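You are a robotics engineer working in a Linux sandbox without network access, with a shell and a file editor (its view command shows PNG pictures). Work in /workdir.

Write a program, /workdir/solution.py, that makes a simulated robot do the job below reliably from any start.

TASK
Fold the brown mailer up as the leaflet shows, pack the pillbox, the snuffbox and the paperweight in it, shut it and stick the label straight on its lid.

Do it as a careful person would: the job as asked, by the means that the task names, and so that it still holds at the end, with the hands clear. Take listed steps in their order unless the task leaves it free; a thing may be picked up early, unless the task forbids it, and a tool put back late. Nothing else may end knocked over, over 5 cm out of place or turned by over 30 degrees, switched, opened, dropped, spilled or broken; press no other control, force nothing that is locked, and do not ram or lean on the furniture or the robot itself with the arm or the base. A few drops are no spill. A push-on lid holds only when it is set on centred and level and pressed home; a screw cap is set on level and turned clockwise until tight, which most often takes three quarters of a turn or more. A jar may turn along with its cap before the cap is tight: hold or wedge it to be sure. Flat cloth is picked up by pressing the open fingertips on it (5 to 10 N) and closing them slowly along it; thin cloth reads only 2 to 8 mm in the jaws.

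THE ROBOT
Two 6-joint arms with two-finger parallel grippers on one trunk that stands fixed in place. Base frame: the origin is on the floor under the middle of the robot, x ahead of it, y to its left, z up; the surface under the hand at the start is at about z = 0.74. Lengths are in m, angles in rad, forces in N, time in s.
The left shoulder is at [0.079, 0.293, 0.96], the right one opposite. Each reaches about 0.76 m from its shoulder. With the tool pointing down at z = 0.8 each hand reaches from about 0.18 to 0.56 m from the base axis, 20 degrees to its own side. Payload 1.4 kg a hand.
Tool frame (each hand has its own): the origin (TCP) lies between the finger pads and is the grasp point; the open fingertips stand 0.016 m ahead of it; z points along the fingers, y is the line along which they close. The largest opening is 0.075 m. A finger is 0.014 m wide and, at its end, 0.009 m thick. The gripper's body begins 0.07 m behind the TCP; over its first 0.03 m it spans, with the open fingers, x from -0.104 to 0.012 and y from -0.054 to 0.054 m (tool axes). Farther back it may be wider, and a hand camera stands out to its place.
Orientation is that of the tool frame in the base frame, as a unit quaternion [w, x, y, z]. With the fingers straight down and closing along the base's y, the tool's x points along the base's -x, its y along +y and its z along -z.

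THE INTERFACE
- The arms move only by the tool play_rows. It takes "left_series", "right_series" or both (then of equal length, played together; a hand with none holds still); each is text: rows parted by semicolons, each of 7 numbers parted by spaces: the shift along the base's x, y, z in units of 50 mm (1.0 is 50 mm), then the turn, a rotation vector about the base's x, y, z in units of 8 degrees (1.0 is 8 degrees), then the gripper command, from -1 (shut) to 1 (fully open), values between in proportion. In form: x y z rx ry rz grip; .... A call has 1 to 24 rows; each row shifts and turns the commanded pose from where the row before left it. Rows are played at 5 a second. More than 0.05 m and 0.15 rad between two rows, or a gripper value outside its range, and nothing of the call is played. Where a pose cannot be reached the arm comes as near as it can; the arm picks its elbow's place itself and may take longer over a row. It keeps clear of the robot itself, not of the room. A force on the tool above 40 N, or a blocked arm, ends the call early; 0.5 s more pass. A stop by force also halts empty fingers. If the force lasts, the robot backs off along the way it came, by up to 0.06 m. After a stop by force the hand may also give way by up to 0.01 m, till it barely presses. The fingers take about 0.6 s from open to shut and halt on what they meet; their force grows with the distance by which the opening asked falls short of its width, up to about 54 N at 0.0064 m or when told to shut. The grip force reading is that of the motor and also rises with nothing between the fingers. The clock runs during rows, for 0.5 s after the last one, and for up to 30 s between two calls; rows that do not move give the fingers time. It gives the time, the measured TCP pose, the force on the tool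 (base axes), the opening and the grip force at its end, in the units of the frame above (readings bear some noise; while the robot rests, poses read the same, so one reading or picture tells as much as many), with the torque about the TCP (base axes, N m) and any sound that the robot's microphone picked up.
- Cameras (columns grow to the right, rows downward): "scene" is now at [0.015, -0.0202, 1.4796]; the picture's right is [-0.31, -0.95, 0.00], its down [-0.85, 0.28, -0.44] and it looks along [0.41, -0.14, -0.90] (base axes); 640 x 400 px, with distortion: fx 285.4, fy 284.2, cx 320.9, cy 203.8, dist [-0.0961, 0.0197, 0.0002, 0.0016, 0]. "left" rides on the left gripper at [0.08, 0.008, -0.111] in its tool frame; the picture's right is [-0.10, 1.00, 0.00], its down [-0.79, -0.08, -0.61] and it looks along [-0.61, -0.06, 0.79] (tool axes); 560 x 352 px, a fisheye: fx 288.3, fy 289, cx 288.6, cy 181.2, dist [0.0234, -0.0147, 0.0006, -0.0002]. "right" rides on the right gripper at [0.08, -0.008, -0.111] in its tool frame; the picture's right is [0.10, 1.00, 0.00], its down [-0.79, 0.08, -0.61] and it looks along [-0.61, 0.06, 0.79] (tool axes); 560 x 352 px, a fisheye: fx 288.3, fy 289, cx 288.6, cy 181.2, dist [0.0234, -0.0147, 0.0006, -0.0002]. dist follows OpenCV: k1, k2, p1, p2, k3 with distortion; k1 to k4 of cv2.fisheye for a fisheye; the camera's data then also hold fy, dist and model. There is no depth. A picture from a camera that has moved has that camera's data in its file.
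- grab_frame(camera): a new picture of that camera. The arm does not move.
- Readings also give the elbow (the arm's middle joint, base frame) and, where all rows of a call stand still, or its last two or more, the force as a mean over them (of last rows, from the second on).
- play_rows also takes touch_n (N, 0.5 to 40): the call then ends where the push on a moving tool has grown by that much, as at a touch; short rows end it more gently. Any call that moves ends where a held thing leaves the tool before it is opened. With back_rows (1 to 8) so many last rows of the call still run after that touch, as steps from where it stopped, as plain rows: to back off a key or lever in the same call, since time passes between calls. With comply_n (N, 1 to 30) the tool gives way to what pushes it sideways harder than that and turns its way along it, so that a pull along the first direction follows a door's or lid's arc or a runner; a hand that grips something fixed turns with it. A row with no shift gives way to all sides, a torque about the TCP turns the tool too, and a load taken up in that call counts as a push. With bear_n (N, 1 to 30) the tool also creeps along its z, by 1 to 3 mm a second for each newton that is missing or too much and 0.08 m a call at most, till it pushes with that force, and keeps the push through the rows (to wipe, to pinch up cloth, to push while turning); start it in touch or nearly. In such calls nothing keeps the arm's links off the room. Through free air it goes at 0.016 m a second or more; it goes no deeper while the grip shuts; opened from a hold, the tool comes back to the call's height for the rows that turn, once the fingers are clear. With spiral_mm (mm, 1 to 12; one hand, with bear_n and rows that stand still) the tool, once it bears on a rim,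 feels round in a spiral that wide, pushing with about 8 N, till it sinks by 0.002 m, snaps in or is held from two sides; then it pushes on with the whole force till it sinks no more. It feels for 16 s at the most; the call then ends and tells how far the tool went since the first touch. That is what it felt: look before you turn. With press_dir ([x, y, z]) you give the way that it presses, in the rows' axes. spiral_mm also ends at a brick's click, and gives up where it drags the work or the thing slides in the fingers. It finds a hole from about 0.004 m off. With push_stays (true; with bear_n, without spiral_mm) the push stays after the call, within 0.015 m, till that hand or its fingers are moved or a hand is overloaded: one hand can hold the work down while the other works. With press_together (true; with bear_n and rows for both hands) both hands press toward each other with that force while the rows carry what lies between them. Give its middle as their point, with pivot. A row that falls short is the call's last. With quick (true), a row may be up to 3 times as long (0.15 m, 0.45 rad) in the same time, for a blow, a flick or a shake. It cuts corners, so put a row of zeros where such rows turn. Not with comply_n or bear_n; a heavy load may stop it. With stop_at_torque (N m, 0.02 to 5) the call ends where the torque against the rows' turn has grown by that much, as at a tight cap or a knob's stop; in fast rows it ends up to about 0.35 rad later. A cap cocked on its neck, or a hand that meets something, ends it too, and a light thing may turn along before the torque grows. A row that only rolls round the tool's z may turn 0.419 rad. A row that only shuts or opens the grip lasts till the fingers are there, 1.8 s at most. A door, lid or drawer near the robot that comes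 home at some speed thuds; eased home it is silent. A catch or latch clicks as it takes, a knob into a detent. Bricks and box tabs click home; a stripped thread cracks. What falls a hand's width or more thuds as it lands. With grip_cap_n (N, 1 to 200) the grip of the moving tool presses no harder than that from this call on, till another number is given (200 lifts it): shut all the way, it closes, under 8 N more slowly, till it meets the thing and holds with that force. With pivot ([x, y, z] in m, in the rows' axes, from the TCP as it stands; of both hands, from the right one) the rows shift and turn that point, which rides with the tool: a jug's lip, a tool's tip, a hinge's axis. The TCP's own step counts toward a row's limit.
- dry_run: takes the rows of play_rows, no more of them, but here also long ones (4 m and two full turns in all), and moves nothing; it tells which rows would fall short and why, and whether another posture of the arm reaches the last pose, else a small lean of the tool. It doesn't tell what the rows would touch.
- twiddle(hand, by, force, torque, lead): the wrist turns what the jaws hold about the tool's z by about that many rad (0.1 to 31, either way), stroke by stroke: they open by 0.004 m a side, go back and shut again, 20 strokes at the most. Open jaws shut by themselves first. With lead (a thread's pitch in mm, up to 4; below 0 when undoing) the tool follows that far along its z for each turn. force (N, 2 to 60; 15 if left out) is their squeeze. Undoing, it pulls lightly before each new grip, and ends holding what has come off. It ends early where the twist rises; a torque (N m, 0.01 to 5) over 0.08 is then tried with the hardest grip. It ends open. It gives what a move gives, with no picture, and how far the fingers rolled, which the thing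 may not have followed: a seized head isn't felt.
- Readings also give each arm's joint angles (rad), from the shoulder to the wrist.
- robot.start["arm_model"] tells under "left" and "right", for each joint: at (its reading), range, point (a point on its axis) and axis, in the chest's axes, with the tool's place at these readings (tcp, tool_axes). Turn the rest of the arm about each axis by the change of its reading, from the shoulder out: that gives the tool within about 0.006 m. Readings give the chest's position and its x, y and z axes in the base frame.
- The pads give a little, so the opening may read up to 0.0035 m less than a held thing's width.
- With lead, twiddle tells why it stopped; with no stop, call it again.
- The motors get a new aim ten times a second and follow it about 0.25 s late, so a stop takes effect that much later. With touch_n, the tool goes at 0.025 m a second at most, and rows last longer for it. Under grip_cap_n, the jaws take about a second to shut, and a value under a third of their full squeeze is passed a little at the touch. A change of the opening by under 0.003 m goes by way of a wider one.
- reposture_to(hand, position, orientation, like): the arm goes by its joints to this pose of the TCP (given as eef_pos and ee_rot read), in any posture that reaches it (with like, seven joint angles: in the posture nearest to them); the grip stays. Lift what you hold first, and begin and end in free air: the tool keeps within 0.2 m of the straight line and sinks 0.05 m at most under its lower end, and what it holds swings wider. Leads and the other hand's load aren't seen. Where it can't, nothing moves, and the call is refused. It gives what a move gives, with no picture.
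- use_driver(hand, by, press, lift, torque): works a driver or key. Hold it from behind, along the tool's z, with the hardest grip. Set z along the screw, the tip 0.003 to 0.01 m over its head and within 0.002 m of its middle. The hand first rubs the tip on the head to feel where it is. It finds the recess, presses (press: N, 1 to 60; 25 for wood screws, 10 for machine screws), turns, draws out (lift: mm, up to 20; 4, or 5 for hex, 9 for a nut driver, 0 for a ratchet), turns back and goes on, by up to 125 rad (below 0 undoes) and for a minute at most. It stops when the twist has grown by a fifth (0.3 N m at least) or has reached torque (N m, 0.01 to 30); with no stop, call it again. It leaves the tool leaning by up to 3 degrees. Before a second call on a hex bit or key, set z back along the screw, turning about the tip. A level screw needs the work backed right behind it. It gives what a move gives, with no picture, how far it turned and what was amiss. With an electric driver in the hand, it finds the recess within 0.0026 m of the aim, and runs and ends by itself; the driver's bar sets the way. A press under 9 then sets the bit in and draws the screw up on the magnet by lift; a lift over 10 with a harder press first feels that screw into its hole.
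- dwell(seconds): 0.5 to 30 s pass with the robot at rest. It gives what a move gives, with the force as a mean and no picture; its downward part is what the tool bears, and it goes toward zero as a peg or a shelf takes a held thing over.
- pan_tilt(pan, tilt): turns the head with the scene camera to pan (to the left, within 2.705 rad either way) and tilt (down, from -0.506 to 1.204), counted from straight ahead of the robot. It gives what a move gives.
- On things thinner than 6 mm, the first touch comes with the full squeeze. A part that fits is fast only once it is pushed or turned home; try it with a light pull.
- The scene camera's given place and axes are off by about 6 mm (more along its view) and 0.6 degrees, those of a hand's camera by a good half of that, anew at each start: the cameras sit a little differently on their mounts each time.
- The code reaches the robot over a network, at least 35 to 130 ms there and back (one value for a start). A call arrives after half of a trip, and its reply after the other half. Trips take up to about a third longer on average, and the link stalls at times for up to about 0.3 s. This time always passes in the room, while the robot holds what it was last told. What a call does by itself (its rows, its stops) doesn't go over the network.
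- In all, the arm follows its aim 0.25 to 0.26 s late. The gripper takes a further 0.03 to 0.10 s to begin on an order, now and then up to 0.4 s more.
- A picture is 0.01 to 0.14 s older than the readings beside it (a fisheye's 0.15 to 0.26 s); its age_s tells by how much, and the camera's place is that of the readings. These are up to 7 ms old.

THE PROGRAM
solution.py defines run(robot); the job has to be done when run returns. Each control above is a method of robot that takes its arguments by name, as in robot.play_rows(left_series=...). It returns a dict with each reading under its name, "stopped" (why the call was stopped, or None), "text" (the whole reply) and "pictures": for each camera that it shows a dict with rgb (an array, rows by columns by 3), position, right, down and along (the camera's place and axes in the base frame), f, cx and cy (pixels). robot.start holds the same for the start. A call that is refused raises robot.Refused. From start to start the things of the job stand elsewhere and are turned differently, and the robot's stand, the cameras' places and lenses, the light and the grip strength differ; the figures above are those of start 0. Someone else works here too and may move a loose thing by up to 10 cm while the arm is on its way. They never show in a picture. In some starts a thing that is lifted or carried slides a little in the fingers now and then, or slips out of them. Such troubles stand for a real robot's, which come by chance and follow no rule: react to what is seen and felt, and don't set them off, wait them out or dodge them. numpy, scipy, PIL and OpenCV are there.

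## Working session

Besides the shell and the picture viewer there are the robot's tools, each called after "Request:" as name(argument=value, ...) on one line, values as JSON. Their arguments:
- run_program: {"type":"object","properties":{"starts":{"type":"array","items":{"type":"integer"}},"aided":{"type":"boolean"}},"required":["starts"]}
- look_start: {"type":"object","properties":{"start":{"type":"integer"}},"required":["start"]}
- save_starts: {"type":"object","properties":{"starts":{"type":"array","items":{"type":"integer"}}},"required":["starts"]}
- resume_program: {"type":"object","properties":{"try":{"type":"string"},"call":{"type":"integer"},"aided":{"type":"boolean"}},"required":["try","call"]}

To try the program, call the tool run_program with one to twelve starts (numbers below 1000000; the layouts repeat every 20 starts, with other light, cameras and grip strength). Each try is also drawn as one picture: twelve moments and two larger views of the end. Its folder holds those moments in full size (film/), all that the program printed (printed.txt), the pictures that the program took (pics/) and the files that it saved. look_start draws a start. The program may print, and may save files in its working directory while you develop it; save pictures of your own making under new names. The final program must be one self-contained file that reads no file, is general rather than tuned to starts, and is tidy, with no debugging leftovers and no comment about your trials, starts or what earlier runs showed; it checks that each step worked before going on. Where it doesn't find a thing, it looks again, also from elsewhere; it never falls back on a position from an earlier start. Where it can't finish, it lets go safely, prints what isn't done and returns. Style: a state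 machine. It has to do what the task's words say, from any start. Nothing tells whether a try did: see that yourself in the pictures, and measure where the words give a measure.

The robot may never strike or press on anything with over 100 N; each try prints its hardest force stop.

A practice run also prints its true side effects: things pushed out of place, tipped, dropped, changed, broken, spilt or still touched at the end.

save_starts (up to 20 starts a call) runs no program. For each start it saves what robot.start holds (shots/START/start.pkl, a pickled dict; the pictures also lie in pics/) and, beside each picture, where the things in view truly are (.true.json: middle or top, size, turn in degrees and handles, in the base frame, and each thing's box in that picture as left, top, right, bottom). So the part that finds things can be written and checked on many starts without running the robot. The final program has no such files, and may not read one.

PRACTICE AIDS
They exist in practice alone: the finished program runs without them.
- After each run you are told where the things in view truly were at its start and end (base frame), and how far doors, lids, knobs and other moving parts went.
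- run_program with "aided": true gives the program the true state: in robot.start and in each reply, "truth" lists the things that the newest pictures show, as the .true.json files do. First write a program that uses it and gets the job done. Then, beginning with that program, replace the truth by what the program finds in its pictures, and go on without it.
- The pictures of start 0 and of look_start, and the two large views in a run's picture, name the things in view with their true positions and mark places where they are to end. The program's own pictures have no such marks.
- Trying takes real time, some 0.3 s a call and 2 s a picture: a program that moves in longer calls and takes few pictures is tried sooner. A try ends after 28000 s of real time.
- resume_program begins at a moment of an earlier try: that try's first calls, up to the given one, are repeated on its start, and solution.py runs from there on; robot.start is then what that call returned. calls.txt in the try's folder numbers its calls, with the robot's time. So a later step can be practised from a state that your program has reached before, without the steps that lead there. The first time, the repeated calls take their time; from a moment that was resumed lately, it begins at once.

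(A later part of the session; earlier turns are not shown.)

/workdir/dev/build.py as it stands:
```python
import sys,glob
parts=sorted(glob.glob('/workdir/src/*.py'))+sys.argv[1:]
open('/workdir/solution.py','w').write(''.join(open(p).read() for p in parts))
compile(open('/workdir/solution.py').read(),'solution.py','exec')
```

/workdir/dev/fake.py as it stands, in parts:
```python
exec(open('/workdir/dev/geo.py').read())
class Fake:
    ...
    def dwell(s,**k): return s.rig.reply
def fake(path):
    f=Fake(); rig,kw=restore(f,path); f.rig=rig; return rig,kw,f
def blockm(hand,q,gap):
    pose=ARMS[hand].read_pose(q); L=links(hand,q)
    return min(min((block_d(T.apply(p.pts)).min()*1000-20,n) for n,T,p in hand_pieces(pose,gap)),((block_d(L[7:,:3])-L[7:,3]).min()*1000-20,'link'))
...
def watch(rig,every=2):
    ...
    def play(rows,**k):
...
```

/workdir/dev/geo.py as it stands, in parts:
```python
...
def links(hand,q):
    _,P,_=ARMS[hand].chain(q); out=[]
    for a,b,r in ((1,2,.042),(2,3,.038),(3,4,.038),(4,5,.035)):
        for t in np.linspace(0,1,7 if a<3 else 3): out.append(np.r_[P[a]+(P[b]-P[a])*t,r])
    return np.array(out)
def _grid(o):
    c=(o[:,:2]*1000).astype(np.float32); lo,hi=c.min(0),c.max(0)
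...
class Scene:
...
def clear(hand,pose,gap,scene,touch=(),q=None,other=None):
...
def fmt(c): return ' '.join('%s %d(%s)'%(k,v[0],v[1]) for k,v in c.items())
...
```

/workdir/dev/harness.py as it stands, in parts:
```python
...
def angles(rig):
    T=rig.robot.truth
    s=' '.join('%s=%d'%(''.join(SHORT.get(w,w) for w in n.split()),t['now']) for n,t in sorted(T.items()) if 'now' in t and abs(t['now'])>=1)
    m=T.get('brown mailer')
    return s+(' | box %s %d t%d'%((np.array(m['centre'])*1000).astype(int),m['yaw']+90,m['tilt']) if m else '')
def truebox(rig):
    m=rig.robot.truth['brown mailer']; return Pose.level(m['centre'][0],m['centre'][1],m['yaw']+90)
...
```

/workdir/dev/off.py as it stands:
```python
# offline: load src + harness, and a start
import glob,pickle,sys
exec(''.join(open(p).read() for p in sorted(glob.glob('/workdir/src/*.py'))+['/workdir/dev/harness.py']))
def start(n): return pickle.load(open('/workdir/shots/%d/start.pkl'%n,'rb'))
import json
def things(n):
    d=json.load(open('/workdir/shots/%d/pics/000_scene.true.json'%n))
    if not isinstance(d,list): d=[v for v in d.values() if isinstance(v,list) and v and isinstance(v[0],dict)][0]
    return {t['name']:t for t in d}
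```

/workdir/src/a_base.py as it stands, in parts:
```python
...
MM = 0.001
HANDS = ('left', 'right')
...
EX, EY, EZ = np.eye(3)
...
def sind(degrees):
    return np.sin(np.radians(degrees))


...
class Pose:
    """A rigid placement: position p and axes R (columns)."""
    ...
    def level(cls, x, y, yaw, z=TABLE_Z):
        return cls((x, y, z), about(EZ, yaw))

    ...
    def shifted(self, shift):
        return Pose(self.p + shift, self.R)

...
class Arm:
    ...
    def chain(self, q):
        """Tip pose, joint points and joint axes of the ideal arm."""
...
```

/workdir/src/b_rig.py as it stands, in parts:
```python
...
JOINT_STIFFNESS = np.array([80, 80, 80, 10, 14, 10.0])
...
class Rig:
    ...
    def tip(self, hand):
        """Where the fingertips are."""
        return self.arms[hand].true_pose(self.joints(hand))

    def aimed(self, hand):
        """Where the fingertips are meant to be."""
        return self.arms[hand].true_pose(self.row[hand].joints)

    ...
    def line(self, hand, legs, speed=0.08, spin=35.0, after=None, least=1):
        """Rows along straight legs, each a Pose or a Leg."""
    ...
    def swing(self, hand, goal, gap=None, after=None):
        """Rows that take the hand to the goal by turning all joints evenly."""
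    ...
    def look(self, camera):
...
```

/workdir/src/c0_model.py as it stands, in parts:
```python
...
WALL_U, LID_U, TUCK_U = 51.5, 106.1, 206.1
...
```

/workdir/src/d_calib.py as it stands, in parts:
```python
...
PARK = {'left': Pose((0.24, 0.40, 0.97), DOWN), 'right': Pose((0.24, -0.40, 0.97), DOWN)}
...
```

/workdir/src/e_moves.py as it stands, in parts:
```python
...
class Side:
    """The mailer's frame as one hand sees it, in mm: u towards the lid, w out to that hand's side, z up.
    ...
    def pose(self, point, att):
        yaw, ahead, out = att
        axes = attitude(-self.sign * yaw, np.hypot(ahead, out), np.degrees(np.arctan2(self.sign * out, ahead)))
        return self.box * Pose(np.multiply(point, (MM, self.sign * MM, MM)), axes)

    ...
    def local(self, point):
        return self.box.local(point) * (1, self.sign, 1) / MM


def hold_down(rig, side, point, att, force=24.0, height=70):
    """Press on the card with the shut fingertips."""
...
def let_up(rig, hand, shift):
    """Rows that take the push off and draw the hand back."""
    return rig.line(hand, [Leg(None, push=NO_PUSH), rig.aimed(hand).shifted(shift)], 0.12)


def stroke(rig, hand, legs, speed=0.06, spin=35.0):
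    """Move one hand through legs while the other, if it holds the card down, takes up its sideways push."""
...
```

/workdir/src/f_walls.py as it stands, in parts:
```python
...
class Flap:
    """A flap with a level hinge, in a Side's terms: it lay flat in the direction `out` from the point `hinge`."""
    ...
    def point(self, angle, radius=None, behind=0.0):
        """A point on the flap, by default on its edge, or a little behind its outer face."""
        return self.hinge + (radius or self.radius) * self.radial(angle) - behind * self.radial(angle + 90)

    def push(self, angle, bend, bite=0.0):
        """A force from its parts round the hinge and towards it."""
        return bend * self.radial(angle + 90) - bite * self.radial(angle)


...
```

View /workdir/v/a.png

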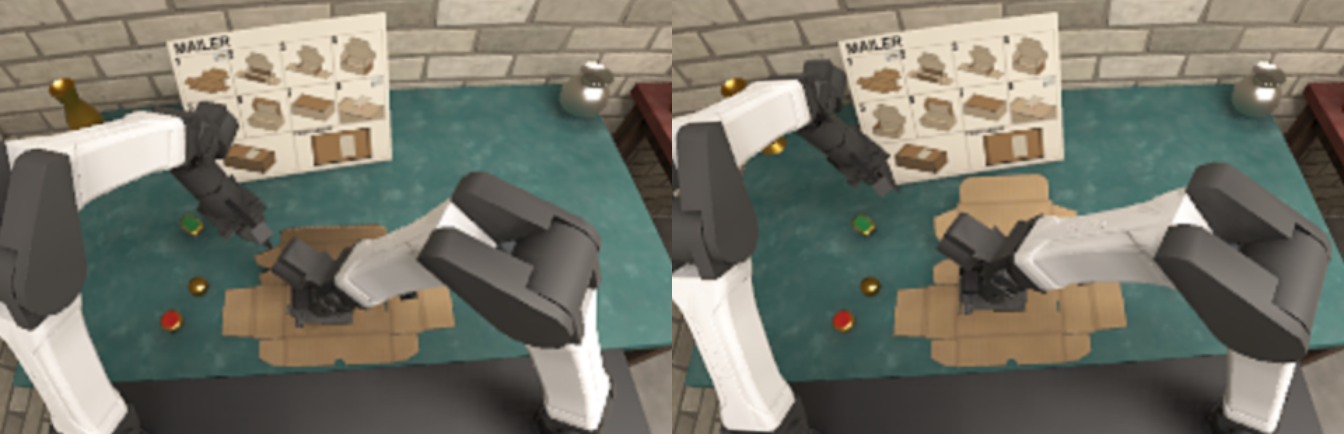

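```bash
cd /workdir && python3 - <<'EOF'
p='/workdir/dev/geo.py'; s=open(p).read()
s=s.replace("_,P,_=ARMS[hand].chain(q); out=[]","_,P,A=ARMS[hand].chain(q); out=[]")
s=s.replace("    return np.array(out)\ndef _grid","    d=A[4]*np.sign(A[4]@(P[4]-P[5]))\n    out+=[np.r_[P[4]+d*t,0.036] for t in (0.025,0.05)]\n    return np.array(out)\ndef _grid")
open(p,'w').write(s)
EOF
cat > dev/g1.py <<'EOF'
exec(open('/workdir/dev/fake.py').read())
box=Pose.level(0.305,0,-1);L,R=Side(box,'left'),Side(box,'right')
sc=Scene(box,{'back':80,'lid':12,'left wing':12})
for hatt in ((90,-12,15),(90,-18,25)):
  hp=R.pose((-4,5,0),hatt); c,hq=clear('right',hp,0,sc); print(fmt(c))
  wp=L.pose((61,104,126),(-45,3,15)); c,q=clear('left',wp,0,sc,('left wing',),other=('right',hp,0,hq)); print(fmt(c))
box=Pose.level(0.35,0,0);L,R=Side(box,'left'),Side(box,'right')
f=Flap((WALL_U,104,1.4),EX,143)
for hp_,hatt in (((-15,10,3),(90,-42,8)),((-20,20,3),(90,-40,20)),((-25,30,3),(75,-38,25))):
  hp=L.pose(hp_,hatt); tip,P,A=ARMS['left'].chain(clear('left',hp,0,sc)[1]); hq=clear('left',hp,0,sc)[1]
  print(hatt,'cmd block',blockm('left',hq+np.cross(A,tip.p-P)@(2,0,-16)/JOINT_STIFFNESS,0))
  for th,p,att in ((36,f.point(36)+(20,0,-28),(-45,-12,15)),(60,f.point(60)+(7,0,-28),(-45,-10,15)),(90,f.point(90,116,6),(-45,0,15)),(110,f.point(110,116,6),(-45,5,15)),(125,f.point(125,116,6),(-45,10,15)),(153,f.point(153,116,6),(-45,10,15))):
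    sc=Scene(box,{'back':th-6*(th>36),'lid':10*(th>36)})
    c,hq=clear('left',hp,0,sc)
    c2,q=clear('right',R.pose(p,att),0,sc,touch=('right wing',),other=('left',hp,0,hq))
    print(th,'H',fmt(c),'| W',fmt(c2))
EOF
python3 dev/g1.py
```

```text
reach 55(j3) card 16(link) table 67(body) block 60(body)
reach 35(j4) card 5(tip/lid) table 178(body) block 134(cam) other -11(olink)
reach 41(j3) card 28(body/lid) table 45(cam) block 46(body)
reach 35(j4) card 5(tip/lid) table 178(body) block 134(cam) other 2(olink)
(90, -42, 8) cmd block (np.float64(-1.4494689831704193), 'link')
36 H reach 49(j3) card 50(tip/back) table 28(body) block 26(link) | W reach 46(j4) card 5(finger/right wing) table 117(body) block 196(link) other 73(cam)
60 H reach 49(j3) card 50(tip/back) table 28(body) block 26(link) | W reach 46(j4) card -1(finger/right wing) table 156(body) block 208(cam) other 51(cam)
90 H reach 49(j3) card 43(tip/back) table 28(body) block 26(link) | W reach 36(j4) card 0(finger/right wing) table 171(body) block 160(cam) other 45(olink)
110 H reach 49(j3) card 33(body/right wing) table 28(body) block 26(link) | W reach 35(j4) card 6(finger/right wing) table 163(body) block 130(cam) other 22(olink)
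125 H reach 49(j3) card 4(body/lid) table 28(body) block 26(link) | W reach 35(j4) card 6(tip/lid) table 146(body) block 118(cam) other 5(olink)
153 H reach 49(j3) card -16(body/tuck) table 28(body) block 26(link) | W reach 48(j4) card 7(tip/lid) table 106(body) block 78(cam) other -43(olink)
(90, -40, 20) cmd block (np.float64(0.7265832887952115), 'link')
36 H reach 35(j3) card 54(tip/back) table 26(body) block 25(link) | W reach 46(j4) card 5(finger/right wing) table 117(body) block 196(link) other 96(cam)
60 H reach 35(j3) card 53(tip/back) table 26(body) block 25(link) | W reach 46(j4) card -1(finger/right wing) table 156(body) block 208(cam) other 54(cam)
90 H reach 35(j3) card 48(tip/back) table 26(body) block 25(link) | W reach 36(j4) card 0(finger/right wing) table 171(body) block 160(cam) other 53(olink)
110 H reach 35(j3) card 34(body/lid) table 26(body) block 25(link) | W reach 35(j4) card 6(finger/right wing) table 163(body) block 130(cam) other 31(olink)
125 H reach 35(j3) card 1(body/tuck) table 26(body) block 25(link) | W reach 35(j4) card 6(tip/lid) table 146(body) block 118(cam) other 18(olink)
153 H reach 35(j3) card -16(body/tuck) table 26(body) block 25(link) | W reach 48(j4) card 7(tip/lid) table 106(body) block 78(cam) other -13(olink)
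(75, -38, 25) cmd block (np.float64(6.505089743885353), 'body')
36 H reach 30(j3) card 55(tip/back) table 16(cam) block 35(link) | W reach 46(j4) card 5(finger/right wing) table 117(body) block 196(link) other 111(cam)
60 H reach 30(j3) card 54(tip/back) table 16(cam) block 35(link) | W reach 46(j4) card -1(finger/right wing) table 156(body) block 208(cam) other 70(cam)
90 H reach 30(j3) card 50(tip/back) table 16(cam) block 35(link) | W reach 36(j4) card 0(finger/right wing) table 171(body) block 160(cam) other 62(olink)
110 H reach 30(j3) card 13(body/tuck) table 16(cam) block 35(link) | W reach 35(j4) card 6(finger/right wing) table 163(body) block 130(cam) other 44(olink)
125 H reach 30(j3) card -14(body/tuck) table 16(cam) block 35(link) | W reach 35(j4) card 6(tip/lid) table 146(body) block 118(cam) other 31(olink)
153 H reach 30(j3) card -16(body/tuck) table 16(cam) block 35(link) | W reach 48(j4) card 7(tip/lid) table 106(body) block 78(cam) other 15(olink)
```

```bash
cd /workdir && cat >> src/f_walls.py <<'EOF'


def press_over(rig, side, flap, atts, bend, rest, top, hook, hold):
    """Hook a fingertip behind a raised flap, press the flap over to `top`, hold it there and let it back."""
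    def leg(angle, push=True, clear=0.0):
        att = [np.interp(angle, (rest, 90, 150), part) for part in zip(*atts)]
        point = flap.point(angle, flap.radius - hook, 2 + 5.5 * sind(angle) + clear)
        if angle < 90:
            point = flap.point(angle) + (7.5 + clear) * flap.out - hook * EZ
        force = bend * np.clip((angle - rest) / rest, 0, 1)
        return side.leg(point, att, flap.push(angle, force, 0.3 * force + 0.7) * push)

    first = leg(rest, False, 22)
    rows = rig.swing(side.hand, first.pose.shifted((hook + 30) * MM * EZ), 0)
    rig.play({side.hand: rows + rig.line(side.hand, [first], after=rows[-1])})
    stroke(rig, side.hand, [leg(angle) for angle in np.linspace(rest, top, 2 + int((top - rest) / 10))])
    print('  top', side.local(rig.tip(side.hand).p), side.local(rig.aimed(side.hand).p), angles(rig))
    rig.robot.dwell(seconds=hold)
    print('  held', angles(rig))
    legs = [leg(angle, False) for angle in np.linspace(top - 10, 100, 4)] + [leg(90, False, 6), leg(80, False, 15)]
    stroke(rig, side.hand, legs + [legs[-1].pose.shifted((hook + 25) * MM * EZ)], 0.1)
EOF
cat > dev/e2.py <<'EOF'
def st(rig,box,tag):
    print(tag,*['%s %s'%(h[0],Side(box,h).local(rig.tip(h).p).round()) for h in HANDS],'|',angles(rig))
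def run(robot):
    rig,kw=restore(robot,'/workdir/runs/034_start16/p2.pkl'); box=kw['box']
    L,R=Side(box,'left'),Side(box,'right')
    rig.play({'right':rig.swing('right',R.pose((150,220,160),(-45,-12,15)),0)})
    rig.look('right')
    hold_down(rig,L,(0,135,3),(0,0,35))
    press_over(rig,R,Flap((WALL_U,104,1.4),EX,143),((-45,-12,15),(-45,0,15),(-45,10,15)),2.9,36,153,27,8); st(rig,box,'off')
    rig.play({'left':let_up(rig,'left',(0,0.03,0.06))})
    rig.play({h:rig.swing(h,PARK[h]) for h in HANDS}); rig.look('scene'); st(rig,box,'end')
    checkpoint(rig,'p3',box=truebox(rig))
EOF
cat > dev/dry.py <<'EOF'
# run a probe offline, printing margins: python3 dev/dry.py dev/e2.py
import sys
exec(open('/workdir/dev/fake.py').read())
_restore=restore
def restore(robot,path):
    f=Fake(); rig,kw=_restore(f,path); f.rig=rig; watch(rig); rig.look=lambda c:None; globals()['truebox']=lambda r:kw['box']; return rig,kw
def checkpoint(*a,**k): pass
exec(open(sys.argv[1]).read()); run(None)
EOF
python3 dev/dry.py dev/e2.py; python3 dev/build.py dev/harness.py dev/e2.py
```

```text
run<<module>     
hold_down<run    
press_ove<run    
stroke<press_ove 
  top [-49.8 104.   58.1] [-49.8 104.   58.1] 
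  held 
stroke<press_ove 
off l [  0. 135.   3.] r [ 99. 104. 167.] | 
run<<module>     
run<<module>     l.lim 10(j4@10/12) r.lim 9(j4@11/12)
end l [-114.  398.  230.] r [-100.  402.  230.] | 
```

Request:
resume_program(try="034_start16", call=74, aided=true)

```text
start 16: the program ran to its end; ended at 168 s after 11 calls; force stops 0; side effects: none; picture: runs/035_start16/film.png
truly, at the start (base frame, m): brown mailer middle [0.369, -0.034, 0.741], turned -101.0 degrees; pillbox middle [0.295, 0.306, 0.751], turned -124.0 degrees; brown mailer inside top [0.373, -0.035, 0.743], turned -101.0 degrees; snuffbox middle [0.502, 0.289, 0.751], turned -43.0 degrees; paperweight middle [0.364, 0.264, 0.751], turned -109.0 degrees; label middle [0.346, -0.382, 0.815], turned -68.0 degrees; label feeder middle [0.388, -0.365, 0.777], turned -68.0 degrees; brown mailer left front ear middle [0.316, 0.096, 0.741], turned to -0.0 degrees (shut 90.0, open 0.0); brown mailer left inner wall middle [0.406, 0.149, 0.741], turned to -0.0 degrees (shut 90.0, open 0.0); brown mailer left wall top middle [0.4, 0.12, 0.741], turned to -0.0 degrees (shut 90.0, open 0.0); brown mailer left outer wall middle [0.394, 0.09, 0.741], turned to -0.0 degrees (shut 90.0, open 0.0); brown mailer front wall middle [0.292, -0.018, 0.741], turned to 0.0 degrees (shut 90.0, open 0.0); brown mailer left back ear middle [0.469, 0.066, 0.741], turned to 0.0 degrees (shut 90.0, open 0.0); brown mailer right inner wall middle [0.333, -0.217, 0.741], turned to 0.0 degrees (shut 90.0, open 0.0); brown mailer back wall middle [0.447, -0.049, 0.741], turned to -0.0 degrees (shut 90.0, open 0.0); brown mailer right wall top middle [0.339, -0.188, 0.741], turned to -0.0 degrees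 (shut 90.0, open 0.0)
truly, at the end (base frame, m): brown mailer middle [0.341, -0.002, 0.742], turned -93.0 degrees; pillbox middle [0.295, 0.306, 0.751], turned -124.0 degrees; brown mailer inside top [0.345, -0.002, 0.743], turned -93.0 degrees; snuffbox middle [0.502, 0.289, 0.751], turned -43.0 degrees; paperweight middle [0.364, 0.264, 0.751], turned -109.0 degrees; label middle [0.346, -0.382, 0.815], turned -68.0 degrees; label feeder middle [0.388, -0.365, 0.777], turned -68.0 degrees; brown mailer right inner wall middle [0.33, -0.188, 0.742], turned to -0.1 degrees (shut 90.0, open 0.0); brown mailer left inner wall middle [0.352, 0.185, 0.742], turned to -0.0 degrees (shut 90.0, open 0.0); brown mailer right wall top middle [0.332, -0.158, 0.742], turned to -0.1 degrees (shut 90.0, open 0.0); brown mailer right lid wing middle [0.401, -0.112, 0.846], turned to 10.1 degrees (shut 90.0, open 0.0); brown mailer left wall top middle [0.35, 0.155, 0.742], turned to 0.9 degrees (shut 90.0, open 0.0); brown mailer left lid wing middle [0.416, 0.101, 0.846], turned to 2.6 degrees (shut 90.0, open 0.0); brown mailer left front ear middle [0.27, 0.12, 0.742], turned to 1.4 degrees (shut 90.0, open 0.0); brown mailer right front ear middle [0.257, -0.114, 0.742], turned to 0.0 degrees (shut 90.0, open 0.0); brown mailer right outer wall middle [0.334, -0.128, 0.742], turned to 0.1 degrees (shut 90.0, open 0.0)
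truly, parts that move: brown mailer left front ear turns from 90 (shut) to 0 (open) degrees: -0 at the start, -0 to 1.4 on the way, 1.4 at the end; brown mailer left inner wall turns from 90 (shut) to 0 (open) degrees: -0 at the start, -0 to -0 on the way, -0 at the end; brown mailer left wall top turns from 90 (shut) to 0 (open) degrees: -0 at the start, -0 to 0.9 on the way, 0.9 at the end; brown mailer left outer wall turns from 90 (shut) to 0 (open) degrees: -0 at the start, -0.1 to 1 on the way, -0 at the end; brown mailer front wall turns from 90 (shut) to 0 (open) degrees: 0 at the start, 0 to 0 on the way, 0 at the end; brown mailer left back ear turns from 90 (shut) to 0 (open) degrees: 0 at the start, -14 to 0.2 on the way, -1.4 at the end; brown mailer right inner wall turns from 90 (shut) to 0 (open) degrees: 0 at the start, -0.1 to 0 on the way, -0.1 at the end; brown mailer back wall turns from 90 (shut) to 0 (open) degrees: -0 at the start, -0 to 81.6 on the way, 79.5 at the end
  top [-38.4 108.4  55.2] [-49.8 104.   58.1] LBe=-8 LFe=1 Llidw=2 RBe=-1 Rlidw=22 | box [341  -2 741] -3 t0
  held LBe=-8 LFe=1 Llidw=2 RBe=-4 Rlidw=22 | box [341  -2 741] -3 t0
off l [ -2. 135.   0.] r [ 98. 106. 165.] | B=79 LBe=-1 LFe=1 Llidw=2 lid=1 Rlidw=10 | box [341  -2 741] -3 t0
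end l [-115.  397.  231.] r [-102.  402.  229.] | LFe=1 Llidw=2 Rlidw=10 | box [341  -2 742] -3 t0
CHECKPOINT p3 call 85
```

```bash
cd /workdir && ls src dev && wc -l src/*.py dev/*.py
```

```text
dev:
build.py
cal.pkl
cal2.pkl
camx.py
dry.py
e0.py
e1.py
e2.py
e3.py
fake.py
fing.py
fing2.py
fing3.py
fit0.py
fit1.py
fit2.py
fit3.py
fit4.py
fit5.py
fit6.py
g1.py
geo.py
harness.py
kin0.py
off.py
reach.py
t1.py
top.py
truthgeo.py

src:
a_base.py
b_rig.py
c0_model.py
c_blank.py
d_calib.py
e_moves.py
f_walls.py
  291 src/a_base.py
  140 src/b_rig.py
   50 src/c0_model.py
   89 src/c_blank.py
   34 src/d_calib.py
   63 src/e_moves.py
   61 src/f_walls.py
    4 dev/build.py
   25 dev/camx.py
    8 dev/dry.py
   13 dev/e0.py
   31 dev/e1.py
   12 dev/e2.py
   13 dev/e3.py
   45 dev/fake.py
   23 dev/fing.py
   11 dev/fing2.py
   43 dev/fing3.py
   79 dev/fit0.py
   30 dev/fit1.py
   45 dev/fit2.py
   55 dev/fit3.py
   25 dev/fit4.py
   41 dev/fit5.py
   41 dev/fit6.py
   16 dev/g1.py
   91 dev/geo.py
   61 dev/harness.py
   31 dev/kin0.py
    9 dev/off.py
   15 dev/reach.py
   11 dev/t1.py
   23 dev/top.py
   16 dev/truthgeo.py
 1545 total
```

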